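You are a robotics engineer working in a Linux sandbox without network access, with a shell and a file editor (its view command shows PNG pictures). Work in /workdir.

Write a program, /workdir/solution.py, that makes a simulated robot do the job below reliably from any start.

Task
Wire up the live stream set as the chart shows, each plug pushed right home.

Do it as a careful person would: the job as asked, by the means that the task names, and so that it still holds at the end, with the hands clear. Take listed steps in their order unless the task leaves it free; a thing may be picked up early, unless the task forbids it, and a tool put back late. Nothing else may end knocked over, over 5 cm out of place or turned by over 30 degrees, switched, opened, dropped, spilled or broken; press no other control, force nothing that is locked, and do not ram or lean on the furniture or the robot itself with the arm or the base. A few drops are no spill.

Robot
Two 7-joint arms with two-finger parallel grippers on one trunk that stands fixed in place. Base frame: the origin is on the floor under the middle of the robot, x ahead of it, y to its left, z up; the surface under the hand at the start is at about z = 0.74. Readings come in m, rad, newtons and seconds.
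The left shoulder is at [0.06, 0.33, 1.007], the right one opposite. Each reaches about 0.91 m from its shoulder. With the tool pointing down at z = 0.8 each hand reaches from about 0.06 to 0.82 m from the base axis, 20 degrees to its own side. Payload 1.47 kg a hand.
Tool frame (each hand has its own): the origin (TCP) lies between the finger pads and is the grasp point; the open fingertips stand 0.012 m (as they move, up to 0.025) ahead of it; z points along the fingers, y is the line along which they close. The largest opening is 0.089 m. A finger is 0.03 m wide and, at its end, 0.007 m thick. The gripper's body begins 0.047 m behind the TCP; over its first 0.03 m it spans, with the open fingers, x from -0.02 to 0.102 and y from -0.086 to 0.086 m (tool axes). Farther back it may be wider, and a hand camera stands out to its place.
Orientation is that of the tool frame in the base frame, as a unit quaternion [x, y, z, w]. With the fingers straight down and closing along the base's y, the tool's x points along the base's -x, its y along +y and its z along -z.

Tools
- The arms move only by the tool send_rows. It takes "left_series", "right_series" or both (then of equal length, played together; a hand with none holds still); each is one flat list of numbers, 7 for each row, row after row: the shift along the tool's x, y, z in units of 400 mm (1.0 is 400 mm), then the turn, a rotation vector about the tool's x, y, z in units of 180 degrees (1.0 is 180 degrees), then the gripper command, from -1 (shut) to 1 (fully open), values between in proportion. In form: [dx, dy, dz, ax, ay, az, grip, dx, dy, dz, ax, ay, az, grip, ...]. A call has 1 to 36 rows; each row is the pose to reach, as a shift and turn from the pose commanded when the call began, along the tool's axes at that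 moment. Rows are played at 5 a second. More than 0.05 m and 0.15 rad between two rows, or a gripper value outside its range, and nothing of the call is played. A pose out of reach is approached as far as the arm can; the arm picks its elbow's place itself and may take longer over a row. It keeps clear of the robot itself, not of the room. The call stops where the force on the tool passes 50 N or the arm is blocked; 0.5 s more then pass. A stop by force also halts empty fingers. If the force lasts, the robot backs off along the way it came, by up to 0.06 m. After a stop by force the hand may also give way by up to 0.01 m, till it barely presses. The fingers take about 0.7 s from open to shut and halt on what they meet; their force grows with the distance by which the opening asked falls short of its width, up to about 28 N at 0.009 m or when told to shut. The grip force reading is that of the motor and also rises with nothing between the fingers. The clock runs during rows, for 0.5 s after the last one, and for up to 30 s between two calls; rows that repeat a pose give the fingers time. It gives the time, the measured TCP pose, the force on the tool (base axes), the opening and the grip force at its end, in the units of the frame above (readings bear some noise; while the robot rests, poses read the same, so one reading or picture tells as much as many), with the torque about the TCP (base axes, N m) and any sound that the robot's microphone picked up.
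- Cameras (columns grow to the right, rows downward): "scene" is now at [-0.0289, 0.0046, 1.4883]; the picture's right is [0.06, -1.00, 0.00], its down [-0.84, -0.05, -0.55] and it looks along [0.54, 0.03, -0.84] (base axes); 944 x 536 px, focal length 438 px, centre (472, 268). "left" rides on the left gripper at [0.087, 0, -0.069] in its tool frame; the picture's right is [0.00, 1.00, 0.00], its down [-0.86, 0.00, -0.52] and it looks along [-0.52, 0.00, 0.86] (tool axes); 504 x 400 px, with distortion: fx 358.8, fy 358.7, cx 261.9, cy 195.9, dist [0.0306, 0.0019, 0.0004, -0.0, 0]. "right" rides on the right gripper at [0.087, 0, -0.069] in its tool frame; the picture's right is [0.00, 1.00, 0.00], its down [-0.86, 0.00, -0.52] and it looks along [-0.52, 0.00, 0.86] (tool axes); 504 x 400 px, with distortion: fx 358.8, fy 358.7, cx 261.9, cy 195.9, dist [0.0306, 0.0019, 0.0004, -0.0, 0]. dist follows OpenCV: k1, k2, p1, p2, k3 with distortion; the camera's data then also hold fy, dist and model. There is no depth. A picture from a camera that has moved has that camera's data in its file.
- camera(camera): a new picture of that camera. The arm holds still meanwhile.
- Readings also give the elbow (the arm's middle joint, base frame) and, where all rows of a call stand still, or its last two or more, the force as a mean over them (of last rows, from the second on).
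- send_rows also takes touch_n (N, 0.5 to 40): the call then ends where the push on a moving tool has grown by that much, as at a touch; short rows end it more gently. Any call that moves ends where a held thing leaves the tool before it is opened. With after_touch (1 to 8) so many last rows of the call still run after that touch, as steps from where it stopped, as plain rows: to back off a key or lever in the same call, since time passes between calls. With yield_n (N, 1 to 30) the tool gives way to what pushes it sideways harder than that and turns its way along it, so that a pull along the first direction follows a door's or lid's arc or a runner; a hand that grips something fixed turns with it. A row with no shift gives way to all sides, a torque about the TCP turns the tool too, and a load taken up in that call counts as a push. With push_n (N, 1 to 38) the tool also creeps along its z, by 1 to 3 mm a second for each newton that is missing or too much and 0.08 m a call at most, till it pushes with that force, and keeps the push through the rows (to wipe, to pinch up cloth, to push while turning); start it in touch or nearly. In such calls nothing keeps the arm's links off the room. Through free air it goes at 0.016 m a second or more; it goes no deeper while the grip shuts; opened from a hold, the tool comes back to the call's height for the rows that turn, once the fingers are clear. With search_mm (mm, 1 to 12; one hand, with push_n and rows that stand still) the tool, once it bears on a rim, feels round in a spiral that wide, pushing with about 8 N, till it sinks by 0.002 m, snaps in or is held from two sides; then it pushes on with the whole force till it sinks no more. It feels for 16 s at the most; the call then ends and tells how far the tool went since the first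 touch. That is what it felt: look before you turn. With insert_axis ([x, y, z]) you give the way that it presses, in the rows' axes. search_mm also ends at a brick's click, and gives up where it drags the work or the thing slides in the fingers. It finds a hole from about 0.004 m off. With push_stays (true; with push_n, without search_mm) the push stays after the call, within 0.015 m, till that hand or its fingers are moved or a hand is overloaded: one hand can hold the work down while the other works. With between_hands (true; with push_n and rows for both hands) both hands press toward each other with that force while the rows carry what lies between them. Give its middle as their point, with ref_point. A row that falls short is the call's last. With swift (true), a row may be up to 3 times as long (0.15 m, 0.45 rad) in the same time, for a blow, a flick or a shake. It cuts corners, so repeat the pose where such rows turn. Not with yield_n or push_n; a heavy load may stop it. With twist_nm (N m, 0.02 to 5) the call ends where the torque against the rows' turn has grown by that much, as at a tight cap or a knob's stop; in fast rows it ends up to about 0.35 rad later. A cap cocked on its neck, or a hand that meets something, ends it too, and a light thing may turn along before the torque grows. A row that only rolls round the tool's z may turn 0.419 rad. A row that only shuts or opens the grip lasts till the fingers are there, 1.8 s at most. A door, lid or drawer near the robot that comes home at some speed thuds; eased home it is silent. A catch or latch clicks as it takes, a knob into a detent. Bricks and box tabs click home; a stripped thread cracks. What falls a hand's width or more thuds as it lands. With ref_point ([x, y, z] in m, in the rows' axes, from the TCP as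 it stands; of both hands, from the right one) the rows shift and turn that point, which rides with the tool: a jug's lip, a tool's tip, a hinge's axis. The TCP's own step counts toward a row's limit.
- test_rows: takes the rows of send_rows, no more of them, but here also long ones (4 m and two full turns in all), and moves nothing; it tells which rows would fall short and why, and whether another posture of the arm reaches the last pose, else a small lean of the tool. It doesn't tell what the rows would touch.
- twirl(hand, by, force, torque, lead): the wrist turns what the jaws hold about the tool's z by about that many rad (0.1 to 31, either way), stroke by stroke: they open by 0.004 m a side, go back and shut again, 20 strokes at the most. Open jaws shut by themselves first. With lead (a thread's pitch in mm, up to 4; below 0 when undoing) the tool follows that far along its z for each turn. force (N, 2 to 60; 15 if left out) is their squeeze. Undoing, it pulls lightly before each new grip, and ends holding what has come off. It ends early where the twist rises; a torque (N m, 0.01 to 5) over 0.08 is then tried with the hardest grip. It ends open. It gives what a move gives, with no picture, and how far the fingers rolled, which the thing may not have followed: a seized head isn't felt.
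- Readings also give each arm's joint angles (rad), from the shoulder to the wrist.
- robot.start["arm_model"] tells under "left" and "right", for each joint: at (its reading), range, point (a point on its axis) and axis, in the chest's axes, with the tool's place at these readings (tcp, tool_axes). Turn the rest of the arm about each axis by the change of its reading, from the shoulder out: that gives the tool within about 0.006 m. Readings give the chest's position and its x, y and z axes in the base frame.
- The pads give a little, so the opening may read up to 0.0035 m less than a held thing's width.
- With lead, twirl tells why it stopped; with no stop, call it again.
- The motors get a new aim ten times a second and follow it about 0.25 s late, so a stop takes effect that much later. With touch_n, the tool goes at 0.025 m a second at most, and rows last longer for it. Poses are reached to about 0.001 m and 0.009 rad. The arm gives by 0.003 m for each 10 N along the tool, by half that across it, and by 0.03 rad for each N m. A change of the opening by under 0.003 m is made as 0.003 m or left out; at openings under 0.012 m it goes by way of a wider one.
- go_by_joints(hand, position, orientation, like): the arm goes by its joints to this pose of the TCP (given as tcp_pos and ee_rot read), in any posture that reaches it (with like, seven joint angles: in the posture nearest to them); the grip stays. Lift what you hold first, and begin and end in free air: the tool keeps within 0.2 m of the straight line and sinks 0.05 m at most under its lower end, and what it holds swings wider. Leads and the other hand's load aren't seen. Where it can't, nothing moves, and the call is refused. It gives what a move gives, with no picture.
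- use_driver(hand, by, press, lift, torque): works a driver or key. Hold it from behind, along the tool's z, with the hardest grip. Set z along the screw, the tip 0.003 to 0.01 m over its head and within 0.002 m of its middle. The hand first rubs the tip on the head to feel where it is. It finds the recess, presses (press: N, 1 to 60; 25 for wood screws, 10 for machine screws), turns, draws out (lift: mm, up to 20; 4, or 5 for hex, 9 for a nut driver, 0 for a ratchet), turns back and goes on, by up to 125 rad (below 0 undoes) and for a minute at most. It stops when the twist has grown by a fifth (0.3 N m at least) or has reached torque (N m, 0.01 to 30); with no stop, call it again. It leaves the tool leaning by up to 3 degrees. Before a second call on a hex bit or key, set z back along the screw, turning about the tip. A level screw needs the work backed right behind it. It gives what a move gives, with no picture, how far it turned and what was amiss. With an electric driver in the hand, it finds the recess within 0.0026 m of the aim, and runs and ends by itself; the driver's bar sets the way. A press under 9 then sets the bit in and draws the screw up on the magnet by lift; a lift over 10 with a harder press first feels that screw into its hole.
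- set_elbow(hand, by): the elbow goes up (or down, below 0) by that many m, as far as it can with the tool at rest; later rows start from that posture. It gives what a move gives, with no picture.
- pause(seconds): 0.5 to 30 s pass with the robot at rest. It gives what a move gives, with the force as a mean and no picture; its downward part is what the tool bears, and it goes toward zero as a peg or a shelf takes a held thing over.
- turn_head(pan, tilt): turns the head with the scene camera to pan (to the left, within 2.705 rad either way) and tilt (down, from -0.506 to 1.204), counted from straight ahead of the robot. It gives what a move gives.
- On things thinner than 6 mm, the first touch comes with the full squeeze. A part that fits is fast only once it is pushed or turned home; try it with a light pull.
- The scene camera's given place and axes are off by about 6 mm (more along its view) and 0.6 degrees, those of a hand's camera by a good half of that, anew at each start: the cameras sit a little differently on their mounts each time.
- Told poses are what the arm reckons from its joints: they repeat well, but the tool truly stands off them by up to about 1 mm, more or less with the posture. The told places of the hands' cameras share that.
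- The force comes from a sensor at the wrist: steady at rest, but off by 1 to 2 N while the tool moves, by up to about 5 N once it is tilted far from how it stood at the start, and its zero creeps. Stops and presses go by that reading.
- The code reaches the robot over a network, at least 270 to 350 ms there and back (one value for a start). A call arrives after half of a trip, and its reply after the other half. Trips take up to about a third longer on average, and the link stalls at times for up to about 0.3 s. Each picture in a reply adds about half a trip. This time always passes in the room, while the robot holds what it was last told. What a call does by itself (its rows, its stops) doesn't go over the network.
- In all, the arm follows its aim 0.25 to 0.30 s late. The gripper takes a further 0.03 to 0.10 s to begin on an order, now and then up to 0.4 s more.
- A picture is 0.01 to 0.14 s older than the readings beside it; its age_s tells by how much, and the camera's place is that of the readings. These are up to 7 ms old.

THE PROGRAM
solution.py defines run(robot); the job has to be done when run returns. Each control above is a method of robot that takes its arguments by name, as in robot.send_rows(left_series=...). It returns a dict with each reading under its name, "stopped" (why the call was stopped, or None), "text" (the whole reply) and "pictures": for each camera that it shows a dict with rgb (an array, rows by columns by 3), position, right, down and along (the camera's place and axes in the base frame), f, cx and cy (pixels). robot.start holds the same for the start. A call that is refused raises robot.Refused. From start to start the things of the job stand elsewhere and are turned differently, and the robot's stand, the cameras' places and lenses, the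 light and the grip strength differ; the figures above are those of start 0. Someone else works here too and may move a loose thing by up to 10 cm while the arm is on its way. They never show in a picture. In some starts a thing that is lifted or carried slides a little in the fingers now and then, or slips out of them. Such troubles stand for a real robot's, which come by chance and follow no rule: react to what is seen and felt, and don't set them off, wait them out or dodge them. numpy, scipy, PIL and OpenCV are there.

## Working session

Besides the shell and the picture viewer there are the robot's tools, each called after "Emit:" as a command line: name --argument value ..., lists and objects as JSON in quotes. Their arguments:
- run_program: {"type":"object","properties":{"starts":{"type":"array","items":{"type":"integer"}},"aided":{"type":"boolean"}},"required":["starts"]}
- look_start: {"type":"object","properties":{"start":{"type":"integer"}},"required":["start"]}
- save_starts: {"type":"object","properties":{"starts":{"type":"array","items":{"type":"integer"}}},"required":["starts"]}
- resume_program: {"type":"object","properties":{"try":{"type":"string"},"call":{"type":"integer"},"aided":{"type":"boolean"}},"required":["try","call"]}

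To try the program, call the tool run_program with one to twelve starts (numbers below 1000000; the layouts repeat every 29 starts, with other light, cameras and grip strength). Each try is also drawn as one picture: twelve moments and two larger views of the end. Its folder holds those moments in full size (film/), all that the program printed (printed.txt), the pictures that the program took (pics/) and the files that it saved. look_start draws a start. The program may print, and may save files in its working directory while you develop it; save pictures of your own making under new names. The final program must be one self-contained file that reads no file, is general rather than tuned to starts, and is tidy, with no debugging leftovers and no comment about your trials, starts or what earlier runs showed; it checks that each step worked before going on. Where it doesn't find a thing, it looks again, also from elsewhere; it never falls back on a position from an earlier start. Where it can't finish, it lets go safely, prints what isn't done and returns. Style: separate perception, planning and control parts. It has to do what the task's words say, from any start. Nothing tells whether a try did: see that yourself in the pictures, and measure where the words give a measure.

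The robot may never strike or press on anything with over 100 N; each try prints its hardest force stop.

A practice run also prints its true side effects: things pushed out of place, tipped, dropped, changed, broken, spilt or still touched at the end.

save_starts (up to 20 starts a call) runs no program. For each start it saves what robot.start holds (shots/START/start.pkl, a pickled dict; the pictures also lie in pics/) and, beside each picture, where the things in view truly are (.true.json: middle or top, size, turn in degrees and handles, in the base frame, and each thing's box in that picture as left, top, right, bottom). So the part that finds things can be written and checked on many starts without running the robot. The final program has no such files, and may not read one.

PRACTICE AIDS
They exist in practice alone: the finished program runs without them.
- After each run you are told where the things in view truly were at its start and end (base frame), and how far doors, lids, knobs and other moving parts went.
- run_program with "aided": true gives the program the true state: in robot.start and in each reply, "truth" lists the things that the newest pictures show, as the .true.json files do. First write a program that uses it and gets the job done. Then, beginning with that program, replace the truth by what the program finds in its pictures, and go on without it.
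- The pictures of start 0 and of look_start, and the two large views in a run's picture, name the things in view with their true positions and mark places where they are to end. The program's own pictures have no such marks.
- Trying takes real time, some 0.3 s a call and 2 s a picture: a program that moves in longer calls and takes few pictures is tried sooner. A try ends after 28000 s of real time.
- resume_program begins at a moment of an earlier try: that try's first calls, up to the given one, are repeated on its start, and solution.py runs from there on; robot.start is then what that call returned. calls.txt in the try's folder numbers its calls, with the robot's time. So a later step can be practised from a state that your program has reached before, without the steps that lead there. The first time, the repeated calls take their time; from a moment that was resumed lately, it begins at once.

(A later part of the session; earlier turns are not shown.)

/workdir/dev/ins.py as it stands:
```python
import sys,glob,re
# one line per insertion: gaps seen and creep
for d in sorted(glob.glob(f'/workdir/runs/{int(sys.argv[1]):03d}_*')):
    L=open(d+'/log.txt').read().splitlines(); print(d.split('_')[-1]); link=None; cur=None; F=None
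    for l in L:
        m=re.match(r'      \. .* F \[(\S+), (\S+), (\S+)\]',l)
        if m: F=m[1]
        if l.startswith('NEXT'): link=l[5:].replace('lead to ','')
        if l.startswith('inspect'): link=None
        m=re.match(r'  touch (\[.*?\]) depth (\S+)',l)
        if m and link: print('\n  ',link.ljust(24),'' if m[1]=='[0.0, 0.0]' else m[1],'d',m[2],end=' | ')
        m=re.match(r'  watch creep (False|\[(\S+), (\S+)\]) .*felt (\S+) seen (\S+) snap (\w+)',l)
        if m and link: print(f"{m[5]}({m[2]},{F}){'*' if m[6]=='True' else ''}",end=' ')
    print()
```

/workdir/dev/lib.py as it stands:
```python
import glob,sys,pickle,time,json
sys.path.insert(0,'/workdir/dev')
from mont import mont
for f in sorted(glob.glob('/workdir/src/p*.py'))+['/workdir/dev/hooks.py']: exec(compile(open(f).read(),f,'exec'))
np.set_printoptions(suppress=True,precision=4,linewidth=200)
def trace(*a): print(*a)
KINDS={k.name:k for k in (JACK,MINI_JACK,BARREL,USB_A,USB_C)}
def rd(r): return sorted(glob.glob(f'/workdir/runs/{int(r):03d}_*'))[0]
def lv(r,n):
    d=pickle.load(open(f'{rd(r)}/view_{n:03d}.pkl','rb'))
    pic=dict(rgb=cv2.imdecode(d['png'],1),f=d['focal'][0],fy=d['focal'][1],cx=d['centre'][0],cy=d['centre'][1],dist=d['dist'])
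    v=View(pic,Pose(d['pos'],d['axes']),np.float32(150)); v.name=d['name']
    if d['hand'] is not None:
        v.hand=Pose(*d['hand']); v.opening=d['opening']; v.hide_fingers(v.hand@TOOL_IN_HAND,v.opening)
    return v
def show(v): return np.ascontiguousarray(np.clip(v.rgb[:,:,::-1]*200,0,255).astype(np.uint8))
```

```bash
cd /workdir; python3 dev/ins.py 023 | cut -c1-260; python3 dev/holds.py 023
```

```text
start32

   blue charger PHONE        d 3.2 | 2.5(0.0,-5.8) -1.5(0.5,-7.8)* 
   blue phone dock POWER     d 0.4 | 3.5(0.2,-5.4) 1.8(0.7,-11.7) 0.5(1.4,-6.7) -1.2(3.0,-6.6)* 
   yellow charger LAMP       d 1.2 | 
   yellow charger LAMP      [0.0, 1.5] d 1.5 | 4.1(0.8,-9.7) -0.4(1.9,-8.9)* 
   yellow ring light POWER   d 4.2 | 1.6(-0.0,-7.5) -1.5(0.1,-7.8)* 
   purple mixer MIC          d 20.6 | 3.3(0.4,-4.7) -0.5(0.6,-8.1)* 
   purple microphone OUT     d 19.2 | 6.1(0.1,-9.1) 1.5(0.3,-9.1) -0.7(0.5,-10.4)* 
   green mixer LIVE          d 6.2 | 4.1(0.2,-10.0) 2.0(0.7,-10.4) -0.3(1.3,-8.3)* 
   red mixer POWER           d -0.6 | 4.7(0.0,-6.6) 3.2(0.3,-9.6) 1.8(0.5,-10.4) 0.8(1.0,-8.7)* 
   green phone dock AUDIO    d 7.4 | 3.4(-0.0,-11.9) 3.0(1.3,-11.2) 3.7(None,-10.8) 1.8(None,-13.6) -5.4(None,-7.8) 
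start33

   purple mixer MIC          d 19.7 | 3.9(0.2,-4.9) -1.4(0.0,-8.2)* 
   purple microphone OUT     d 13.0 | 11.3(None,-7.1) 7.6(None,-12.8) 3.7(None,-9.2) -0.3(None,-10.5)* 
   red mixer POWER           d 0.4 | 3.9(0.6,-8.9) 2.8(0.9,-12.1) 1.9(0.6,-9.6) 0.3(0.4,-11.3)* 
   red charger SOUND         d 0.6 | 
   red charger SOUND        [0.0, 1.5] d 1.2 | 
   red charger SOUND        [0.0, -1.5] d 1.3 | 
   red charger SOUND        [1.5, 0.0] d 1.1 | 
   red charger SOUND        [-1.5, 0.0] d 1.9 | 3.9(0.4,-6.0) 2.1(0.9,-8.8) 0.3(2.1,-8.8) -1.5(1.8,-11.2)* 
   green phone dock AUDIO    d 7.9 | 3.0(0.4,-9.1) 0.5(1.7,-7.9) 0.5(-0.1,-8.3)* 
   blue charger PHONE        d 3.7 | 1.8(0.5,-7.2) 0.1(1.3,-8.2) -1.5(2.2,-6.2)* 
   yellow charger LAMP       d 5.3 | -0.8(2.3,-6.4)* 
   yellow ring light POWER   d 3.7 | 2.1(0.5,-11.8) -1.2(0.2,-8.5)* 
   blue phone dock POWER     d -0.4 | 4.6(0.8,-6.3) 3.5(3.0,-7.8) 2.3(2.6,-16.3) 1.7(2.5,-14.1) -1.1(2.3,-10.1)* 
   green mixer LIVE          d 6.1 | 2.9(-1.3,-14.5) 2.2(None,-8.8) 0.1(None,-7.8)* 
start43

   purple mixer MIC          d 15.2 | 9.1(0.3,-7.7) 3.3(1.2,-9.1) -0.9(1.4,-5.8)* 
   purple microphone OUT     d 20.7 | 3.9(None,-6.4) -1.1(None,-8.1)* 
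   blue charger PHONE        d 0.3 | 
   blue charger PHONE       [0.0, 1.5] d 0.3 | 
   blue charger PHONE       [0.0, -1.5] d 1.5 | 
   blue charger PHONE       [1.5, 0.0] d 0.8 | 
   blue charger PHONE       [-1.5, 0.0] d 1.6 | 2.6(0.4,-7.2) -1.2(-0.0,-5.8)* 
   yellow charger LAMP       d 4.5 | -0.6(0.6,-6.8)* 
   yellow ring light POWER   d 1.6 | 3.5(1.4,-8.4) -0.5(1.3,-5.2)* 
   red mixer POWER           d 1.4 | 2.7(0.6,-8.8) 2.0(0.9,-13.0) 1.2(1.3,-7.4) 0.4(2.4,-6.0) -0.3(2.7,-13.4)* 
   red charger SOUND         d 4.1 | -0.3(0.5,-4.9) -2.0(0.3,-7.2)* 
   green mixer LIVE          d 10.4 | -0.7(None,-6.7)* 
   blue phone dock POWER     d 0.1 | 2.0(0.3,-2.3) -1.5(0.8,-9.3)* 
   green phone dock AUDIO    d 11.0 | -1.0(0.1,-5.9)* 
start45

   purple mixer MIC          d 15.6 | 8.6(0.3,-9.0) 2.9(0.6,-9.3) -1.2(0.6,-9.4)* 
   purple microphone OUT     d 20.2 | 1.9(None,-5.9) -2.5(None,-7.6)* 
   red mixer POWER           d 2.0 | 2.3(0.1,-9.0) -0.6(0.2,-10.4)* 
   red charger SOUND         d -0.2 | 
   red charger SOUND        [0.0, 1.5] d 3.9 | 1.3(0.4,-6.7) -1.7(1.3,-7.3)* 
   yellow ring light POWER   d 5.6 | -0.3(1.0,-8.9)* 
   blue phone dock POWER     d 2.0 | 1.4(0.4,-9.3) -1.9(0.5,-8.5)* 
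   blue charger PHONE        d 4.2 | 0.8(0.1,-10.0) -1.0(0.0,-7.1)* 
   yellow charger LAMP       d 3.9 | -0.4(0.7,-7.7)* 
   green phone dock AUDIO    d 8.4 | 4.4(1.6,-6.2) 3.8(None,-16.8) 1.2(None,-12.1) -0.4(None,-14.3) -1.6(None,-10.2) -3.7(None,-12.3)* 
   green mixer LIVE          d 7.5 | 1.0(-0.7,-10.3) -0.8(None,-8.7)* 
start50

   red charger SOUND         d 4.0 | 2.1(0.4,-9.4) -0.7(0.6,-7.6)* 
   green mixer LIVE          d 8.0 | 2.7(-0.1,-11.0) -0.7(0.6,-7.3)* 
   purple mixer MIC          d 20.7 | 3.0(0.9,-3.6) 0.2(1.1,-9.8)* 
   blue charger PHONE        d 4.7 | -1.5(0.1,-7.5)* 
   blue phone dock POWER     d -0.2 | 3.1(0.3,-6.6) 1.1(1.7,-12.5) -0.2(1.6,-7.0) -2.3(2.4,-5.9)* 
   green phone dock AUDIO    d 7.3 | 3.5(0.9,-11.4) -1.2(0.9,-7.0)* 
   yellow charger LAMP       d 1.6 | 3.1(0.1,-8.7) -0.7(1.3,-6.4)* 
   yellow ring light POWER   d 5.0 | -1.0(0.6,-9.1)* 
   purple microphone OUT     d 14.1 | 10.6(None,-6.3) 3.4(-0.1,-9.3) 0.6(None,-9.7)* 
   red mixer POWER           d 2.0 | 3.1(-0.1,-10.7) 2.5(0.1,-9.9) 1.6(0.4,-8.1) 0.9(1.6,-8.3) -0.0(2.3,-8.5)* 
start53

   purple mixer MIC          d 20.7 | 4.4(0.8,-4.5) 0.0(0.4,-6.8)* 
   purple microphone OUT     d 13.9 | 11.3(None,-8.6) 7.0(None,-10.4) 1.5(None,-6.9)* 
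   red charger SOUND         d 1.1 | 
   red charger SOUND        [0.0, 1.5] d 4.1 | 1.6(1.1,-7.1) -0.6(2.9,-8.6) -0.8(1.7,-14.1)* 
   red mixer POWER           d 1.2 | 3.2(-0.1,-8.9) 2.3(0.2,-11.9) 1.3(0.1,-10.0) 0.2(1.4,-9.7)* 
   green mixer LIVE          d 9.5 | -0.9(None,-10.4)* 
   green phone dock AUDIO    d 10.1 | -1.1(0.4,-7.6)* 
   yellow charger LAMP       d 2.2 | 2.7(1.3,-4.6) 0.2(4.3,-4.6) 1.1(None,-7.5) -0.8(None,-12.0)* 
   blue phone dock POWER     d 1.4 | 3.5(0.7,-9.6) 2.6(1.7,-9.6) 2.3(2.5,-6.4) 1.5(2.4,-15.6) -0.1(2.8,-11.9) -1.9(2.7,-11.1)* 
   blue charger PHONE        d 0.8 | 
   blue charger PHONE       [0.0, 1.5] d 1.8 | 1.0(None,-5.6) -1.9(None,-5.4) -5.1(None,-3.4) -7.0(None,-12.9)* 
   yellow ring light POWER   d 3.5 | 3.2(0.1,-12.3) -0.2(0.3,-8.4)* 
start54

   purple mixer MIC          d 14.2 | 10.4(0.0,-8.7) 4.6(0.0,-7.0) -0.8(0.5,-8.9)* 
   purple microphone OUT     d 15.0 | 9.9(None,-9.0) 4.3(None,-9.0) -0.2(None,-8.6)* 
   blue phone dock POWER     d 2.1 | 2.9(0.2,-8.2) -0.8(0.3,-7.3)* 
   blue charger PHONE        d 3.3 | 3.5(0.5,-6.1) 1.5(0.4,-9.8) -0.6(0.9,-9.4)* 
   yellow ring light POWER   d 3.8 | -0.9(0.1,-8.9)* 
   red mixer POWER           d 1.4 | 1.7(-0.2,-9.8) -0.1(-0.2,-9.1)* 
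   red charger SOUND         d 4.0 | 1.2(-0.1,-7.7) -1.0(0.5,-8.7)* 
   green mixer LIVE          d 7.4 | 3.2(None,-10.3) -0.1(None,-10.1)* 
   green phone dock AUDIO    d 11.1 | 0.6(0.3,-9.6) -1.1(0.7,-6.4)* 
   yellow charger LAMP       d 1.2 | 
   yellow charger LAMP      [0.0, 1.5] d 1.2 | 
   yellow charger LAMP      [0.0, -1.5] d 2.0 | 3.6(0.4,-6.3) -0.3(0.8,-9.5)* 
start57

   purple mixer MIC          d 14.8 | 9.3(0.1,-8.8) 3.2(0.5,-8.4) -2.2(0.8,-10.7)* 
   purple microphone OUT     d 20.5 | 3.5(None,-6.2) 0.0(None,-11.4)* 
   blue charger PHONE        d 1.1 | 
   blue charger PHONE       [0.0, 1.5] d 1.6 | 3.2(1.2,-5.6) -0.2(1.6,-7.8) -1.7(2.0,-9.4)* 
   yellow charger LAMP       d 5.5 | 0.4(0.5,-9.4)* 
   yellow ring light POWER   d 6.1 | -1.3(1.0,-8.7)* 
   green mixer LIVE          d 7.6 | 1.7(0.0,-8.3) -0.6(0.5,-9.0)* 
   red charger SOUND         d 4.1 | -0.9(0.2,-4.9)* 
   red mixer POWER           d 1.6 | 2.6(-0.1,-12.1) 2.0(0.0,-9.4) 0.9(0.4,-8.3) -0.4(1.1,-11.4)* 
   blue phone dock POWER     d 0.4 | 3.7(0.3,-8.7) 3.1(1.6,-10.3) 2.5(2.4,-7.6) 1.4(3.2,-16.2) -0.9(3.2,-11.5) -1.6(3.2,-13.1) -1.8(3.3,-13.8) -2.8(4.8,-12.1) 
   green phone dock AUDIO    d 7.8 | 3.5(2.6,-7.5) 3.1(None,-4.4) -3.6(None,-8.2) 
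start59

   blue charger PHONE        d 4.4 | -1.5(-0.1,-3.8)* 
   blue phone dock POWER     d -0.2 | 2.6(-0.0,-5.8) 0.8(0.2,-11.3) -1.1(0.9,-7.4)* 
   yellow charger LAMP       d 3.3 | 0.7(0.4,-8.0) -1.2(0.2,-8.8)* 
   yellow ring light POWER   d 1.5 | 2.6(-0.4,-7.6) -1.7(-0.1,-8.5)* 
   purple mixer MIC          d 20.2 | 5.0(1.1,-8.0) -1.0(0.9,-8.7)* 
   purple microphone OUT     d 20.1 | 2.7(None,-5.2) 0.1(None,-9.2)* 
   green phone dock AUDIO    d 9.9 | -1.2(0.6,-9.1)* 
   red charger SOUND         d 4.6 | -0.0(0.7,-4.2)* 
   green mixer LIVE          d 7.7 | 1.4(1.4,-7.6) -0.7(1.4,-8.9)* 
   red mixer POWER           d -0.6 | 4.3(0.4,-7.9) 2.8(0.5,-13.2) 2.2(1.1,-9.7) 1.5(1.9,-9.7) -4.4(None,-9.2)* 
start63

   purple mixer MIC          d 20.0 | 4.9(0.7,-6.8) -0.8(0.9,-10.6)* 
   purple microphone OUT     d 16.1 | 10.7(None,-9.2) 7.5(None,-7.9) 3.1(None,-8.5) -0.2(None,-9.2)* 
   green mixer LIVE          d 8.6 | 2.1(1.2,-9.3) 0.2(1.7,-8.2) -1.3(4.0,-6.8)* 
   red charger SOUND         d 4.9 | 1.4(3.5,-4.4) -2.2(2.8,-13.5)* 
   red mixer POWER           d 2.5 | 3.1(1.8,-7.5) 2.2(3.3,-6.8) 1.3(3.4,-13.8) 0.7(4.0,-13.8) 1.7(None,-11.4) 0.5(None,-12.8)* 
   green phone dock AUDIO    d 6.5 | 3.4(0.9,-11.8) 1.9(1.3,-8.5) -0.7(2.3,-11.4)* 
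   blue phone dock POWER     d 2.4 | 0.9(0.6,-6.5) 0.1(1.9,-5.0)* 
   yellow ring light POWER   d 3.9 | 0.2(0.7,-9.7)* 
   blue charger PHONE        d 1.0 | 
   blue charger PHONE       [0.0, 1.5] d 2.1 | 2.1(0.7,-4.9) -1.7(2.7,-8.8)* 
   yellow charger LAMP       d 4.4 | 3.2(5.3,-3.6) None(8.2,-11.9)* 
32 green phone dock AUDIO left roll 0.45 spot [40.0, 45.4] z [-0.16  0.93  0.34] cam [ 0.14 -0.32  0.94] room 23.9
       (1 1 6) (-6 4 15) (3 -1 15) (-3 4 21) (-1 2 22) (1 0 23) (-2 1 26) [ 0.1 -0.2 -1. ]
32 green phone dock AUDIO left roll 0.45 spot [39.9, 45.9] z [-0.16  0.93  0.34] cam [ 0.14 -0.32  0.94] room 23.0
       (-1 1 7) (1 1 12) (-3 3 18) (0 2 21) (0 1 23) (0 1 24) (-1 1 26) [ 0.1 -0.2 -0.9]
33 red charger SOUND left roll 0.0 spot [72.6, 62.3] z [-0.14  0.81  0.57] cam [-0.07 -0.59  0.81] room 6.0
       (-4 3 8) (-3 2 14) (-3 1 18) (-2 1 20) (-3 1 23) (0 0 23) (-2 1 25) [-0.5  0.5 -0.2]
33 green phone dock AUDIO left roll 0.45 spot [32.5, 45.0] z [0.   0.94 0.34] cam [-0.   -0.34  0.94] room 22.4
       (-1 2 6) (-4 2 16) (6 -6 16) (-5 3 25) [ 2.6 -0.4  0.1]
33 blue phone dock POWER left roll 0.0 spot [32.5, 45.0] z [-0.41  0.71  0.57] cam [-0.91 -0.35 -0.21] room 29.6
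       (-3 3 7) (-3 4 12) (-3 2 15) (-3 3 19) (-1 0 20) (-2 3 23) (-1 0 23) (-3 2 25) [-0.1  0.6 -0.7]
43 red mixer POWER right roll -0.0 spot [50.1, -82.1] z [-0.16 -0.93  0.34] cam [-0.11  0.36  0.93] room 33.7
       (1 -1 5) (-4 -2 12) (-3 -2 17) (-4 -5 22) (4 -1 19) (-3 -4 24) [ 0.9  0.4 -1.2]
45 green phone dock AUDIO left roll 0.45 spot [39.9, 45.8] z [-0.16  0.93  0.34] cam [ 0.14 -0.32  0.94] room 24.2
       (0 0 5) (-3 2 10) (-2 0 15) (-1 0 19) (-1 0 21) (0 1 23) [ 0.4 -0.3 -1.1]
53 red charger SOUND right roll -0.0 spot [21.2, -53.0] z [-0.41 -0.49  0.77] cam [-0.72  0.69  0.06] room 20.8
       (-3 -2 8) (-2 -1 13) (-4 -3 18) (-3 -1 20) (-2 -1 22) (1 -1 23) (-2 -2 25) [-0.8  0.1 -0.8]
53 yellow charger LAMP left roll 0.45 spot [49.7, -21.2] z [-0.14  0.81  0.57] cam [-0.99 -0.07 -0.14] room 41.6
       (-1 1 6) (-3 2 14) (0 -1 17) (-2 0 21) (1 0 23) (-2 2 24) (-1 -1 25) [-1.   0.1 -0.6]
53 blue phone dock POWER left roll 0.0 spot [32.5, 45.0] z [-0.44  0.76  0.47] cam [-0.9  -0.38 -0.23] room 32.8
       (-2 2 7) (-2 2 13) (0 -1 16) (-1 1 20) (-1 0 22) (0 0 24) [-0.3  0.4 -0.4]
53 blue charger PHONE left roll 0.0 spot [77.5, 62.5] z [-0.22  0.6   0.77] cam [-0.97 -0.08 -0.22] room 40.2
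       (-3 1 8) (-2 1 13) (-2 1 18) (0 0 20) (-1 1 23) (0 1 24) [-0.3  0.5 -0.1]
57 blue phone dock POWER left roll 0.0 spot [15.6, 50.0] z [-0.6   0.72  0.34] cam [ 0.29 -0.2   0.94] room 10.2
       (-1 2 6) (-6 3 12) (-1 1 15) (-3 3 18) (-2 2 20) (-2 2 22) (0 0 23) (-1 2 24) (-1 1 25) [-0.7  0.4 -0.8]
57 green phone dock AUDIO left roll 0.45 spot [38.4, 49.6] z [-0.6   0.72  0.34] cam [ 0.29 -0.2   0.94] room 17.0
       (1 -1 6) (1 -2 10) (0 1 15) (1 -2 18) (-4 2 23) (8 -5 20) (-1 2 3) [ 2.8  0.4 -1. ]
57 green phone dock AUDIO left roll 0.45 spot [32.5, 45.0] z [-0.47  0.81  0.34] cam [ 0.17 -0.3   0.94] room 19.2
       (2 -1 6) (-1 0 11) (-3 -1 17) (-3 4 19) (-2 0 22) (3 -5 21) (-9 9 24) (5 -8 25) [-2.2 -1.3 -0.7]
57 green phone dock AUDIO left roll 0.45 spot [28.5, 42.2] z [-0.6   0.72  0.34] cam [ 0.08 -0.37  0.93] room 12.5
       (2 -3 6) (1 -2 12) (0 -3 18) (-1 -2 22) (2 -1 24) (-9 6 25) [ 4.1 -1.2 -1.1]
59 red mixer POWER right roll -0.0 spot [55.0, -82.5] z [-0.47 -0.81  0.34] cam [0.17 0.3  0.94] room 19.5
       (0 0 6) (-3 -4 12) (4 4 15) (-5 -3 24) [ 1.9 -0.9  0.2]
63 green mixer LIVE right roll -0.45 spot [55.0, -82.5] z [-0.47 -0.81  0.34] cam [-0.28  0.51  0.81] room 11.1
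       (-2 1 6) (-5 -1 17) (-12 -6 24) [ 0.1 -0.1 -0.2]
63 red charger SOUND right roll -0.0 spot [32.5, -20.8] z [-0.53 -0.63  0.57] cam [-0.82  0.21 -0.53] room 29.8
       (-5 -1 7) (-3 0 12) (-5 -1 17) (-2 1 19) (-3 0 21) (-3 0 23) [-0.4 -0.3 -0.5]
63 red mixer POWER right roll -0.0 spot [55.0, -82.5] z [-0.47 -0.81  0.34] cam [0.17 0.3  0.94] room 17.4
       (0 3 4) (-2 2 12) (-4 -3 13) (0 5 20) (-3 1 2) (-2 1 1) (-1 1 -1) (0 0 0) [-186.1 -233.4   70.4]
63 red mixer POWER right roll -0.0 spot [51.1, -79.7] z [-0.47 -0.81  0.34] cam [-0.06  0.42  0.91] room 15.0
       (-2 1 5) (-2 3 11) (-8 -1 17) (0 2 18) (-4 0 21) (2 4 21) (-6 0 26) [-0.9  0.3 -0.3]
63 green phone dock AUDIO left roll 0.45 spot [32.5, 45.0] z [-0.32  0.88  0.34] cam [-0.21 -0.42  0.88] room 19.4
       (-3 3 8) (-3 4 13) (-3 3 17) (-1 1 19) (-3 2 23) (1 0 23) (-3 2 26) [-0.3  0.7 -0.5]
63 yellow charger LAMP left roll 0.45 spot [32.5, 0.0] z [-0.28  0.77  0.57] cam [-0.95 -0.14 -0.28] room 36.1
       (-3 2 8) (-3 1 14) (-3 2 19) (-1 0 21) (0 0 23) (-4 3 26) [-0.3  0.4  0. ]
```

```bash
cd /workdir; cat dev/hj.py; python3 dev/hj.py 023; cat dev/fk.py
```

```text
import sys,glob,re
import numpy as np
for d in sorted(glob.glob(f'/workdir/runs/{int(sys.argv[1]):03d}_*')):
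    L=open(d+'/log.txt').read().splitlines(); J={}
    wrong=0;tot=0
    for i,l in enumerate(L):
        m=re.match(r'      \. (\w) \S+ (\[.*?\]) .* J (\[.*?\])',l)
        if m: J[m[1]]=m[3]
        m2=re.match(r'      mended (\w)\w+ (\[.*?\]) (\[.*?\])',l)
        if m2: J[m2[1]]='M'+m2[3]
        if l.startswith('  width'):
            tot+=1; mm_=re.match(r'      \. (\w) \S+ (\[.*?\]) .* J (\[.*?\])',L[i-1]); j=eval(mm_[3])
            if abs(j[0])>1.5: wrong+=1; print('   WORK',mm_[1],mm_[2],j)
        if l.startswith('  hold'):
            h=re.search(r' (left|right) roll',l)[1][0]; js=[]
            for k in L[i+1:i+8]:
                m=re.match(r'      \. (\w) \S+ (\[.*?\]) .* J (\[.*?\])',k)
                if m and m[1]==h: js.append(m[3]+('SHORT' if 'out of reach' in k else ''))
            print(d.split('_')[-1][5:],h,l[7:].replace('lead to ','')[:22].ljust(22),re.search(r'cam \[.*?\]',l)[0].ljust(24),J[h],'->',*js[:2])
    print('  work wrong',wrong,'of',tot, 'mended', sum('mended' in l for l in L))
   WORK l [502.4, 320.8, 767.4] [2.2, -0.5, -2.2, 2.3, -0.6, 0.6, -2.6]
32 l green phone dock AUDIO cam [ 0.14 -0.32  0.94]  [-0.2, -0.7, -0.4, 2.6, -0.2, 1.3, -2.4] -> [-0.2, 0.9, 0.9, 1.7, 1.4, 0.4, -2.3] [0.2, 1.2, 0.7, 1.1, 1.1, 0.5, -1.9]
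32 l green phone dock AUDIO cam [ 0.14 -0.32  0.94]  [-0.3, -0.7, -0.2, 2.6, -0.2, 1.2, -2.5] -> [-0.2, 1.0, 1.0, 1.7, 1.3, 0.3, -2.3] [0.1, 1.2, 0.7, 1.1, 1.0, 0.5, -1.9]
  work wrong 1 of 13 mended 0
   WORK l [458.0, 273.7, 766.5] [2.0, -0.6, -1.9, 2.4, -0.9, 0.7, -1.7]
33 l red charger SOUND left cam [-0.07 -0.59  0.81]  [-0.1, -0.7, -0.4, 2.6, -0.3, 1.2, -2.4] -> [0.2, 0.4, 0.1, 1.9, 1.3, 0.8, -2.3] [0.3, 0.8, 0.1, 1.5, 1.2, 0.7, -2.2]
33 l green phone dock AUDIO cam [-0.   -0.34  0.94]  [-0.1, -0.7, -0.4, 2.6, -0.3, 1.3, -2.3] -> [-0.0, 0.8, 0.9, 1.8, 1.5, 0.5, -2.5] [0.2, 1.1, 0.7, 1.3, 1.1, 0.6, -2.1]
   WORK r [500.9, -369.7, 766.8] [2.1, -0.5, -2.2, 2.3, -0.7, 0.7, -2.3]
   WORK r [461.9, -453.1, 766.6] [1.7, -0.6, -2.0, 2.4, -0.9, 0.7, -1.5]
   WORK r [524.9, -305.5, 767.0] [2.2, -0.6, -2.2, 2.2, -0.8, 0.7, -2.1]
33 l blue phone dock POWER  cam [-0.91 -0.35 -0.21]  [-0.2, -0.7, -0.3, 2.6, -0.2, 1.2, -2.4] -> [0.4, 0.6, 0.3, 2.0, -0.4, -0.5, -1.8] [0.3, 1.0, 0.5, 1.5, -0.6, -0.2, -1.8]
  work wrong 4 of 11 mended 0
   WORK r [557.2, -320.1, 766.3] [2.1, -1.0, -1.9, 2.0, -1.1, 1.0, -2.6]
   WORK r [591.7, -413.6, 766.9] [2.0, -1.1, -1.9, 1.9, -1.2, 1.2, -1.4]
43 r red mixer POWER right  cam [-0.11  0.36  0.93]  [0.7, -1.2, -0.9, 2.5, -0.8, 1.6, -1.8] -> [-0.3, 0.8, 0.7, 1.8, 1.3, 0.7, -2.5] [-0.0, 1.2, 0.6, 1.1, 1.0, 0.8, -2.2]
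  work wrong 2 of 11 mended 0
45 l green phone dock AUDIO cam [ 0.14 -0.32  0.94]  [-0.4, -0.6, -0.2, 2.6, -0.1, 1.2, -2.5] -> [-0.4, 0.8, 0.7, 1.8, 1.2, 0.7, -2.2] [-0.1, 1.2, 0.6, 1.1, 1.0, 0.8, -1.9]
  work wrong 0 of 13 mended 0
   WORK l [499.8, 318.4, 765.4] [1.9, -0.8, -1.9, 2.3, -1.1, 0.9, -2.2]
   WORK l [547.9, 377.8, 766.8] [2.2, -0.6, -2.2, 2.1, -0.7, 0.7, -2.5]
   WORK l [539.7, 322.0, 767.9] [2.1, -0.9, -2.0, 2.1, -0.9, 0.9, -1.7]
  work wrong 3 of 11 mended 0
   WORK l [539.4, 360.9, 766.8] [1.9, -1.1, -1.8, 2.1, -1.2, 1.1, -2.8]
   WORK l [584.4, 454.4, 766.4] [1.9, -1.2, -1.8, 1.9, -1.3, 1.3, -2.4]
53 r red charger SOUND righ cam [-0.72  0.69  0.06]  [-0.3, -0.6, -0.3, 2.6, -0.2, 1.2, -2.5] -> [-0.3, 0.4, 0.8, 2.2, 0.7, 0.0, -2.7] [0.1, 0.7, 0.4, 1.8, 0.5, 0.1, -2.5]
53 l yellow charger LAMP le cam [-0.99 -0.07 -0.14]  [-0.4, -0.6, -0.1, 2.6, -0.1, 1.2, -2.5] -> [-0.8, 1.1, 1.2, 1.9, -0.1, 0.4, -3.1] [-0.4, 1.4, 1.2, 1.2, -0.4, 0.7, -2.9]
53 l blue phone dock POWER  cam [-0.9  -0.38 -0.23]  [-2.7, 1.0, 2.4, 2.5, -0.6, 1.5, -2.0] -> [-0.5, 1.0, 1.1, 2.2, -0.2, -0.4, -2.7] [-0.3, 1.2, 1.0, 1.7, -0.4, -0.2, -2.6]
53 l blue charger PHONE lef cam [-0.97 -0.08 -0.22]  [-0.7, -0.6, 0.1, 2.6, 0.0, 1.2, -2.7] -> [-0.7, 0.8, 1.0, 1.8, -0.1, 0.5, -3.1] [-0.4, 1.2, 1.0, 1.2, -0.4, 0.7, -2.9]
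  work wrong 2 of 13 mended 0
   WORK l [525.2, 355.7, 766.8] [2.2, -0.6, -2.2, 2.2, -0.7, 0.7, -2.4]
   WORK r [445.8, -338.3, 766.9] [1.7, -0.7, -1.8, 2.5, -1.1, 0.8, -2.3]
  work wrong 2 of 12 mended 0
   WORK r [503.8, -384.4, 766.5] [2.1, -0.5, -2.3, 2.3, -0.6, 0.6, -1.3]
57 l blue phone dock POWER  cam [ 0.29 -0.2   0.94]  [-0.2, -0.7, -0.3, 2.5, -0.2, 1.2, -2.4] -> [0.3, 0.8, 0.4, 1.6, 2.6, 0.4, -2.9] [0.5, 1.2, 0.3, 0.9, 2.0, 0.2, -2.3]
57 l green phone dock AUDIO cam [ 0.29 -0.2   0.94]  [-0.0, -0.7, -0.5, 2.6, -0.3, 1.3, -2.3] -> [0.2, 0.8, 0.4, 1.5, 2.5, 0.3, -2.9] [0.5, 1.3, 0.3, 0.7, 1.7, 0.2, -2.0]
57 l green phone dock AUDIO cam [ 0.17 -0.3   0.94]  [0.4, 0.4, 0.0, 1.7, -0.0, 1.1, -1.9] -> [0.1, 0.9, 0.6, 1.5, 2.0, 0.3, -2.6] [0.4, 1.3, 0.3, 0.7, 1.4, 0.4, -1.9]
57 l green phone dock AUDIO cam [ 0.08 -0.37  0.93]  [-0.1, -0.7, -0.4, 2.5, -0.3, 1.2, -2.4] -> [-0.2, 1.6, 1.5, 1.6, 0.6, -0.6, -2.3] [0.3, 1.4, 0.9, 0.7, 0.8, -0.0, -1.9]
  work wrong 1 of 14 mended 0
   WORK r [489.8, -336.8, 766.8] [2.2, -0.4, -2.3, 2.4, -0.6, 0.6, -1.4]
59 r red mixer POWER right  cam [0.17 0.3  0.94]     [-0.3, -0.7, -0.3, 2.6, -0.2, 1.2, -2.5] -> [-0.3, 0.9, 0.9, 1.6, 1.9, 0.2, -2.8] [0.1, 1.2, 0.7, 1.1, 1.3, 0.3, -2.2]
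  work wrong 1 of 10 mended 0
   WORK l [626.2, 248.8, 766.4] [2.5, -0.9, -2.2, 1.8, -0.8, 1.0, -2.4]
63 r green mixer LIVE right cam [-0.28  0.51  0.81]  [-0.6, -0.6, 0.0, 2.6, 0.0, 1.2, -2.6] -> [-0.5, 1.5, 1.5, 1.7, 1.1, -0.4, -3.1] [-0.1, 1.3, 1.0, 1.2, 0.8, 0.1, -2.5]
63 r red charger SOUND righ cam [-0.82  0.21 -0.53]  [-0.5, -0.6, -0.1, 2.6, -0.1, 1.2, -2.6] -> [-0.7, 0.8, 1.1, 2.2, -0.2, -0.2, -3.1] [-0.4, 1.1, 0.9, 1.7, -0.6, -0.1, -2.7]
63 r red mixer POWER right  cam [0.17 0.3  0.94]     [-1.1, -0.7, 0.4, 2.6, 0.3, 1.2, -2.9] -> [-0.3, 1.0, 1.0, 1.6, 1.9, 0.2, -2.8] [0.1, 1.2, 0.7, 1.1, 1.3, 0.3, -2.1]
63 r red mixer POWER right  cam [-0.06  0.42  0.91]  [0.1, 0.4, 0.3, 1.8, -0.1, 1.0, -1.9] -> [-0.4, 1.6, 1.6, 1.6, 1.2, -0.4, -3.1] [0.1, 1.3, 0.9, 1.1, 1.1, 0.2, -2.3]
63 l green phone dock AUDIO cam [-0.21 -0.42  0.88]  [-0.5, -0.6, -0.1, 2.6, -0.1, 1.2, -2.6] -> [-0.3, 1.0, 1.1, 1.8, 1.7, 0.2, -3.1] [0.1, 1.2, 0.8, 1.2, 1.2, 0.3, -2.5]
63 l yellow charger LAMP le cam [-0.95 -0.14 -0.28]  [-0.3, -0.6, -0.2, 2.6, -0.1, 1.2, -2.5] -> [-0.7, 1.1, 1.1, 1.9, -0.2, 0.2, -3.0] [-0.4, 1.4, 1.2, 1.3, -0.5, 0.4, -2.9]
  work wrong 1 of 12 mended 0
from lib import *
AM=pickle.load(open('/workdir/shots/0/start.pkl','rb'))['arm_model']
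def fk(hand,q):
    m=AM[hand]; R=np.eye(3); t=np.zeros(3); pts=[]
    for a,p,q0,qi in zip(m['axis'],m['point'],m['at'],q):
        r=Rotation.from_rotvec(np.array(a)*(qi-q0)).as_matrix(); p=np.array(p)
        pts.append(R@p+t+[0,0,1.007])
        t=t+R@(p-r@p); R=R@r
    return Pose(R@np.array(m['tcp'])+t+[0,0,1.007],R@np.array(m['tool_axes']).T)@TOOL_IN_HAND,pts
def ik(hand,pose,like):
    like=np.array(like,float); lo,hi=np.array(AM[hand]['range']).T
    r=least_squares(lambda q:np.r_[pose.change_to(fk(hand,q)[0])*[1,1,1,.3,.3,.3]*1000,q-like],np.clip(like,lo+.01,hi-.01),bounds=(lo,hi))
    return r.x,np.linalg.norm(r.fun[:6])
if __name__=='__main__':
    print(fk('left',[0.6,-1.1,-0.8,2.5,-0.7,1.6,-1.9])[0].pos)
    for st,yaw in (((0.46,0.44,0.98),25),((0.44,0.50,0.96),40),((0.42,0.55,0.96),45)):
      for like in ((-0.9,0.35,0.9,2.1,-0.3,1.3,-2.6),(-1.3,0.5,1.2,2.1,-0.4,1.3,-2.6)):
        q,e=ik('left',level_hand(st,yaw*DEG),like); print(st,q.round(2),round(e,2))
        for p in ([0.6,-1.1,-0.8,2.5,-0.7,1.6,-1.9],[0.8,-1.3,-0.9,2.5,-0.9,1.8,-1.7],[-0.05,-0.71,-0.46,2.55,-0.31,1.27,-2.33],[-1.0,-0.7,0.3,2.6,0.2,1.2,-2.8]):
            P=np.array([fk('left',np.array(p)+(q-p)*s)[0].pos for s in np.linspace(0,1,7)])
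            print('    ',[tuple((x*1000).round().astype(int).tolist()) for x in P])
```

```bash
cd /workdir; cat src/p2_devices.py
```

```text
# =============================================================================
# Perception: devices
# =============================================================================

DRAWING_STEP = 0.25 * MM
DRAWING_HEIGHTS = (74 * MM, -6 * MM)
SEARCH_YAWS = np.arange(-30, 31, 10) * DEG


@lru_cache(maxsize=None)
def lettering(text, bold):
    sheet = Image.new("L", (60 * len(text) + 40, 100))
    ImageDraw.Draw(sheet).text((10, 5), text, fill=255, font=ImageFont.load_default(64), stroke_width=2 * bold)
    return np.asarray(sheet.crop(sheet.getbbox()), np.float32) / 255


def front_grid(kind, step, margin):
    """Places on a drawing of a device's front: to the right of its middle, and above the table."""
    count = int((kind.width / 2 + margin) / step)
    return np.meshgrid(np.arange(-count, count + 1) * step, np.arange(*DRAWING_HEIGHTS, -step))


@lru_cache(maxsize=None)
def front_drawing(kind, step, blur, margin):
    """How a device's front looks, in colours relative to the table top."""
    right, height = front_grid(kind, DRAWING_STEP, margin)
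    colour = np.array(kind.colour)
    ink = 0.8 if colour.max() < 0.4 else 0.2
    drawing = np.ones(right.shape + (3,)) * colour

    def paint(cover, shade):
        drawing[:] += cover[..., None] * (shade - drawing)

    def write(text, bold, middle, level, size):
        letters = lettering(text, bold)
        column = ((right - middle) / (size[0] * MM) + 0.5) * letters.shape[1] - 0.5
        row = ((level - height) / (size[1] * MM) + 0.5) * letters.shape[0] - 0.5
        paint(map_coordinates(letters, [row, column], order=1), ink)

    paint(height > FRONT_TOP, 1.2 * colour)
    paint((height < FRONT_BOTTOM) | (abs(right) > kind.width / 2 - 1 * MM), 0.7)
    write(kind.name.upper(), False, 0.0, NAME_HEIGHT, (kind.name_width_mm, 7.8))
    for socket in kind.sockets:
        across, up = abs(right - socket.offset), abs(height - SOCKET_HEIGHT)
        half = np.array([socket.kind.pin_width, socket.kind.pin_height]) / 2 + HOLE_MARGIN
        write(socket.label, True, socket.offset, LABEL_HEIGHT, socket.label_size)
        paint((across < PLATE_SIZE[0] / 2) & (up < PLATE_SIZE[1] / 2), 0.78 if min(colour) > 0.8 else 0.88)
        paint(np.hypot(across, up) < half[0] if socket.kind.is_round else (across < half[0]) & (up < half[1]), 0.12)
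    drawing = cv2.GaussianBlur(drawing.astype(np.float32), (0, 0), blur / DRAWING_STEP)
    wanted_right, wanted_height = front_grid(kind, step, margin)
    pixels = np.stack([wanted_right - right[0, 0], height[0, 0] - wanted_height], axis=-1) / DRAWING_STEP
    return cv2.remap(drawing, pixels.astype(np.float32), None, cv2.INTER_LINEAR, borderMode=cv2.BORDER_REPLICATE)


def detail(image, scale):
    """An image less its slow shading."""
    return image - cv2.GaussianBlur(image, (0, 0), scale)


def likeness(image, pattern):
    """Correlation with a pattern at each place, marked down where the image is much fainter than the pattern."""
    rows, columns = pattern.shape
    pattern = pattern - pattern.mean()
    product = cv2.matchTemplate(image, pattern, cv2.TM_CCORR) / pattern.size
    power = cv2.boxFilter(image * image, -1, (columns, rows), anchor=(0, 0))[:len(product), :product.shape[1]]
    return product / (pattern.std() * np.sqrt(power + 0.1 * pattern.var()))


def search_front(view, kind, middle, reach, yaws, step):
    """The best matches (score, device) for a front within reach (ahead, sideways) of a place."""
    image = view.rgb
    pixel = np.linalg.norm(np.r_[middle, TABLE_Z] - view.pose.pos) / view.focal[0]
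    drawing = front_drawing(kind, step, round(max(0.9 * pixel, 0.6 * step), 4), -3 * MM)
    if step > 1.5 * pixel:
        image = cv2.GaussianBlur(image, (0, 0), 0.5 * step / pixel)
    tint, pattern = drawing.mean(axis=(0, 1)), detail(drawing.mean(axis=2), 8 * MM / step)
    spare = int(16 * MM / step)
    count = int((reach[1] + kind.width / 2) / step)
    right, height = np.meshgrid(np.arange(-count, count + 1) * step,
                                DRAWING_HEIGHTS[0] - np.arange(-spare, len(drawing) + spare) * step)
    rows, columns = drawing.shape[:2]
    matches = []
    for yaw in yaws:
        depth_reach = reach[0] + reach[1] * abs(np.sin(yaw))
        for ahead in np.arange(-depth_reach, depth_reach + 0.01, 0.02):
            plane = Device(kind, *(middle + ahead * heading(yaw)[:2]), yaw)
            strip = view.sample(image, plane.front_point(right, height))
            score = likeness(detail(strip.mean(axis=2), 8 * MM / step), pattern)
            seen = cv2.boxFilter(strip, -1, (columns, rows), anchor=(0, 0))[:score.shape[0], :score.shape[1]]
            ratio = np.log((seen + 0.02) / (tint + 0.02))
            score -= 3 * ratio.std(axis=2) + 0.5 * np.maximum(abs(ratio.mean(axis=2)) - 0.25, 0)
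            row, column = np.unravel_index(score.argmax(), score.shape)
            point = plane.front_point(right[0, column + columns // 2], SOCKET_HEIGHT + (spare - row) * step)
            x, y, _ = view.at_height(point, TABLE_Z + SOCKET_HEIGHT)
            if abs(x - middle[0]) < reach[0] + 0.02:
                matches.append((float(score[row, column]), Device(kind, x, y, yaw)))
    matches.sort(key=lambda match: -match[0])
    distinct = []
    for score, device in matches:
        if all(np.hypot(device.x - other.x, device.y - other.y) > 0.04 for _, other in distinct):
            distinct.append((score, device))
    return distinct[:3]


def find_devices(view):
    """The rough poses of the devices that a view of the whole table shows, by name."""
    choices = [[match for match in search_front(view, kind, np.array([0.64, 0.0]), (0.16, 0.62), SEARCH_YAWS, 2.5 * MM)
                if match[0] > 0.15] + [(0.0, None)] for kind in DEVICES.values()]

    def merit(matches):
        found = [device for _, device in matches if device]
        overlap = any(np.hypot(a.x - b.x, a.y - b.y) < 0.4 * (a.kind.width + b.kind.width)
                      for a, b in permutations(found, 2))
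        return -1.0 if overlap else sum(score for score, _ in matches)
    return {device.kind.name: device for _, device in max(product(*choices), key=merit) if device}


def scene_correction(view, rough, exact):
    """The change to a camera's pose that makes it see the devices where they were measured."""
    seen, true = (np.array([devices[name].front_point(0.0, SOCKET_HEIGHT) for name in rough])
                  for devices in (rough, exact))
    return robust_fit(lambda trial: (view.project(true, view.pose.nudged(trial)) - view.project(seen)).ravel(),
                      np.zeros(6), np.r_[[6 * MM] * 3, [0.6 * DEG] * 3], noise=1.0)


@dataclass(frozen=True)
class Mark:
    """A patch of a front that can be matched; its precision (across, up) is in mm."""
    name: str
    place: tuple
    half_size: tuple
    precision: tuple
    mix: tuple = (1.0, 1.0, 1.0)


def front_marks(kind):
    marks = []
    for socket in kind.sockets:
        marks.append(Mark(socket.label, (socket.offset, SOCKET_HEIGHT),
                          (socket.kind.pin_width / 2 + 3.5 * MM, 6.5 * MM), (0.1, 0.12)))
        marks.append(Mark("label " + socket.label, (socket.offset, LABEL_HEIGHT),
                          (socket.label_size[0] / 2 * MM + 2 * MM, 7 * MM), (0.5, 0.3)))
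    quarter = kind.name_width_mm / 4 * MM
    hue = tuple(np.subtract(kind.colour, np.mean(kind.colour)))
    for side in (-1, 1):
        marks.append(Mark(f"name {side}", (side * quarter, NAME_HEIGHT), (quarter + 1 * MM, 5.5 * MM), (2.0, 0.25)))
        if np.linalg.norm(hue) > 0.1:
            marks.append(Mark(f"corner {side}", (side * (kind.width / 2 - 3 * MM), FRONT_BOTTOM + 3 * MM),
                              (8 * MM, 8 * MM), (1.0, 0.5), hue))
    return marks


def partial_likeness(image, seen, pattern, known):
    """Correlation with a pattern at each place, over the pixels that both show; 0 where too few do."""
    image, pattern = image - image.mean(), pattern - pattern[known > 0].mean()

    def total(values, weights):
        return cv2.matchTemplate(values * seen, weights * known, cv2.TM_CCORR)
    count = total(1, 1) + 1e-6
    image_mean, pattern_mean = total(image, 1) / count, total(1, pattern) / count
    image_power = total(image ** 2, 1) / count - image_mean ** 2
    pattern_power = total(1, pattern ** 2) / count - pattern_mean ** 2
    product = total(image, pattern) / count - image_mean * pattern_mean
    enough = (count > 0.35 * known.sum()) & (pattern_power > 0.5 * pattern[known > 0].var())
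    return enough * product / np.sqrt(np.maximum(image_power * pattern_power, 1e-14))


def best_shift(score, least):
    """How far (across, down) from the middle of a map its peak is, or None if that is weak or at the rim."""
    row, column = np.unravel_index(score.argmax(), score.shape)
    rows, columns = score.shape
    if score[row, column] < least or not (0 < row < rows - 1 and 0 < column < columns - 1):
        return None
    return np.array([column - columns // 2 + peak_offset(score[row, column - 1:column + 2]),
                     row - rows // 2 + peak_offset(score[row - 1:row + 2, column])])


def bare(view, points):
    """1 at the points that neither a finger nor a lead hides, else 0."""
    unhidden = cv2.erode(view.unhidden * (view.any_lead() < 0.45), np.ones((3, 3)))
    return np.floor(view.sample(unhidden, points) + 0.01)


def match_marks(view, device, reach):
    """Where the marks of a front are really seen: (mark, a point on its sight line)."""
    step = 0.5 * MM
    pixel = np.linalg.norm(device.front_point(0.0, SOCKET_HEIGHT) - view.pose.pos) / view.focal[0]
    drawing = front_drawing(device.kind, step, round(max(1.1 * pixel, 0.4 * MM), 4), 6 * MM)
    right, height = front_grid(device.kind, step, 6 * MM)
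    spare = int(reach / step)
    found = []
    for mark in front_marks(device.kind):
        columns = np.flatnonzero(abs(right[0] - mark.place[0]) <= mark.half_size[0])
        rows = np.flatnonzero(abs(height[:, 0] - mark.place[1]) <= mark.half_size[1])
        points = device.front_point(*np.meshgrid(
            right[0, columns[0]] + np.arange(-spare, len(columns) + spare) * step,
            height[rows[0], 0] - np.arange(-spare, len(rows) + spare) * step))
        mix = np.float32(mark.mix)
        pattern = drawing[np.ix_(rows, columns)] @ mix
        shift = best_shift(partial_likeness(view.sample(view.rgb, points) @ mix, bare(view, points),
                                            pattern, np.ones_like(pattern)), 0.6)
        if shift is not None:
            found.append((mark, device.front_point(*(mark.place + shift * step * [1, -1]))))
    return found


def peak_offset(values):
    bend = values[0] - 2 * values[1] + values[2]
    return float(0.5 * (values[0] - values[2]) / bend) if bend < -1e-9 else 0.0


def refine_front(view, device, reaches=(8 * MM, 4 * MM, 2.5 * MM), yaw_spread=8 * DEG):
    """The exact pose of a front from a near view, and the names of the marks that agree with it.

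    The device is None when too little of the front is recognised.
    """
    first = np.array([device.x, device.y, device.yaw])
    for reach in reaches:
        found = match_marks(view, device, reach)
        if len(found) < 2:
            return None, set()
        rays = np.array([point for _, point in found]) - view.pose.pos
        places = np.array([mark.place for mark, _ in found])
        precision = np.array([mark.precision for mark, _ in found])

        def misses(trial):
            plane = Pose(np.r_[trial[:2], TABLE_Z], turn(trial[2]))
            eye, ray = plane.to_inner(view.pose.pos), rays @ plane.axes
            hits = eye - ray * eye[0] / ray[:, :1]
            return (hits[:, 1:] * [-1, 1] - places) / MM

        pose = np.array([device.x, device.y, device.yaw])
        for slack in (reach / MM / 4, 0.0):
            pose = robust_fit(lambda trial: (misses(trial) / (precision + slack)).ravel(), pose,
                              np.array([0.02, 0.02, yaw_spread]), noise=1.0, expected=first)
        device = Device(device.kind, *pose)
    agreeing = {mark.name for (mark, _), miss in zip(found, abs(misses(pose)) - 2 * precision) if miss.max() < 0.6}
    return (device, agreeing) if len(agreeing) >= 2 else (None, set())


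def measure_device(view, expected, reach):
    """The exact pose of a device that a near view shows within reach of where it is expected, or None."""
    device, marks = refine_front(view, expected)
    if len(marks) < 3:
        matches = search_front(view, expected.kind, np.array([expected.x, expected.y]), (reach, reach),
                               expected.yaw + SEARCH_YAWS[1:-1] * 0.7, 1.5 * MM)
        if matches and matches[0][0] > 0.15:
            device, marks = refine_front(view, matches[0][1])
    return device if len(marks) >= 3 else None


def front_creep(before, now, device, label, leftward):
    """How far a socket has moved over the table between two near views, or None if that can't be seen.

    Lettering repeats itself, so it is only looked for about as far leftward as the plug in it has gone.
    """
    step, across, down, offset = 0.5 * MM, 9, 24, device.kind.socket(label).offset
    half, left = device.kind.width / 2 + 2 * MM, heading(device.yaw + np.pi / 2)
    columns = np.arange(max(-half, offset - 0.06) / step - across, min(half, offset + 0.06) / step + across)
    rows = np.arange(FRONT_TOP / step + down, -down, -1)
    points = device.front_point(*np.meshgrid(columns * step, rows * step))
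    inner, points = points[down:-down, across:-across], points + leftward * left
    known = cv2.erode(bare(before, inner), np.ones((5, 5)))
    if known.mean() < 0.05:
        return None
    score = partial_likeness(now.sample(detail(now.grey, 6), points), cv2.erode(bare(now, points), np.ones((5, 5))),
                             before.sample(detail(before.grey, 6), inner), known)
    shift = best_shift(score, 0.5)
    trace("  creep", round(float(score.max()), 2), round(float(known.mean()), 2))
    if shift is None:
        return None
    middle = inner[known > 0].mean(axis=0)
    seen = middle + (leftward - step * shift[0]) * left - step * shift[1] * UP
    return now.at_height(seen, middle[2]) - middle


def has_moved(before, now, device):
    """Whether two views from the same place differ over much of a device."""
    points = device.frame.to_outer(np.vstack([box_points(box.T, [count] * 3)
                                              for box, count in zip(device.boxes, (7, 4, 4))]))
    change = abs(cv2.GaussianBlur(now.rgb - before.rgb, (0, 0), 2.5)).max(axis=2)
    share = np.mean(read_pixels(change, now.project(points)) > 0.15)
    trace("  changed", device.kind.name, round(share, 2))
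    return share > 0.15
```

```bash
cd /workdir; wc -l dev/x1.py dev/x2.py dev/e*.py; grep -n -i -E 'down|press|UP \*|\* UP' dev/x1.py dev/x2.py dev/e*.py | head -40; grep -h -E '^device (phone|ring)|^inspect .*(dock|ring)|sight' runs/023_start57/log.txt | cut -c1-150
```

```text
   26 dev/x1.py
   31 dev/x2.py
   17 dev/e1.py
   54 dev/e10.py
   28 dev/e11.py
   13 dev/e12.py
   22 dev/e2.py
   35 dev/e3.py
   24 dev/e4.py
   41 dev/e5.py
   38 dev/e6.py
   41 dev/e7.py
   43 dev/e8.py
   32 dev/e9.py
   13 dev/errs.py
  458 total
device phone dock (751.9, -215.3, 0.0) (751.4, -221.5, -0.0)
device ring light (690.1, -387.1, 0.0) (689.2, -395.1, 0.1)
  sight (683.9, 141.0, -7.0) (683.7, 141.4, -6.9)
  sight (739.8, 298.1, 19.6) (739.8, 297.9, 20.2)
  sight (713.3, -65.7, 4.5) (713.8, -65.9, 4.4)
  sight (715.8, -64.7, 4.4) (716.1, -65.2, 4.2)
  sight (689.2, -395.1, 0.1) (689.1, -395.0, -0.3)
  sight (684.5, 141.9, -6.9) (684.7, 141.5, -7.4)
  sight (716.5, -64.9, 4.2) (716.4, -65.2, 4.3)
  sight (685.2, 141.1, -7.4) (684.5, 141.0, -7.2)
  sight (751.4, -221.5, -0.0) (751.3, -222.0, -0.1)
inspect blue lead to phone dock POWER (756.1, -223.7, -0.1) (757.4, -222.7, 3.0)
  sight (757.4, -222.7, 3.0) (757.2, -223.1, 3.9)
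inspect green lead to phone dock AUDIO (759.8, -221.6, 3.9) (765.3, -217.9, 1.6)
inspect green lead to phone dock AUDIO (768.8, -214.6, 1.6) (772.8, -212.9, -0.9)
inspect green lead to phone dock AUDIO (787.7, -212.8, -1.2) (787.9, -212.6, -2.3)
device phone dock (789.3, -211.0, -10.0) (789.9, -210.7, -3.9)
device ring light (696.4, -354.2, -20.0) (697.7, -357.4, -18.4)
inspect green lead to phone dock AUDIO (789.9, -210.7, -3.9) (790.0, -210.4, -3.7)
inspect blue lead to phone dock POWER (790.0, -210.4, -3.7) (790.2, -211.2, -3.6)
inspect yellow lead to ring light POWER (697.7, -357.4, -18.4) (698.1, -357.2, -18.5)
```

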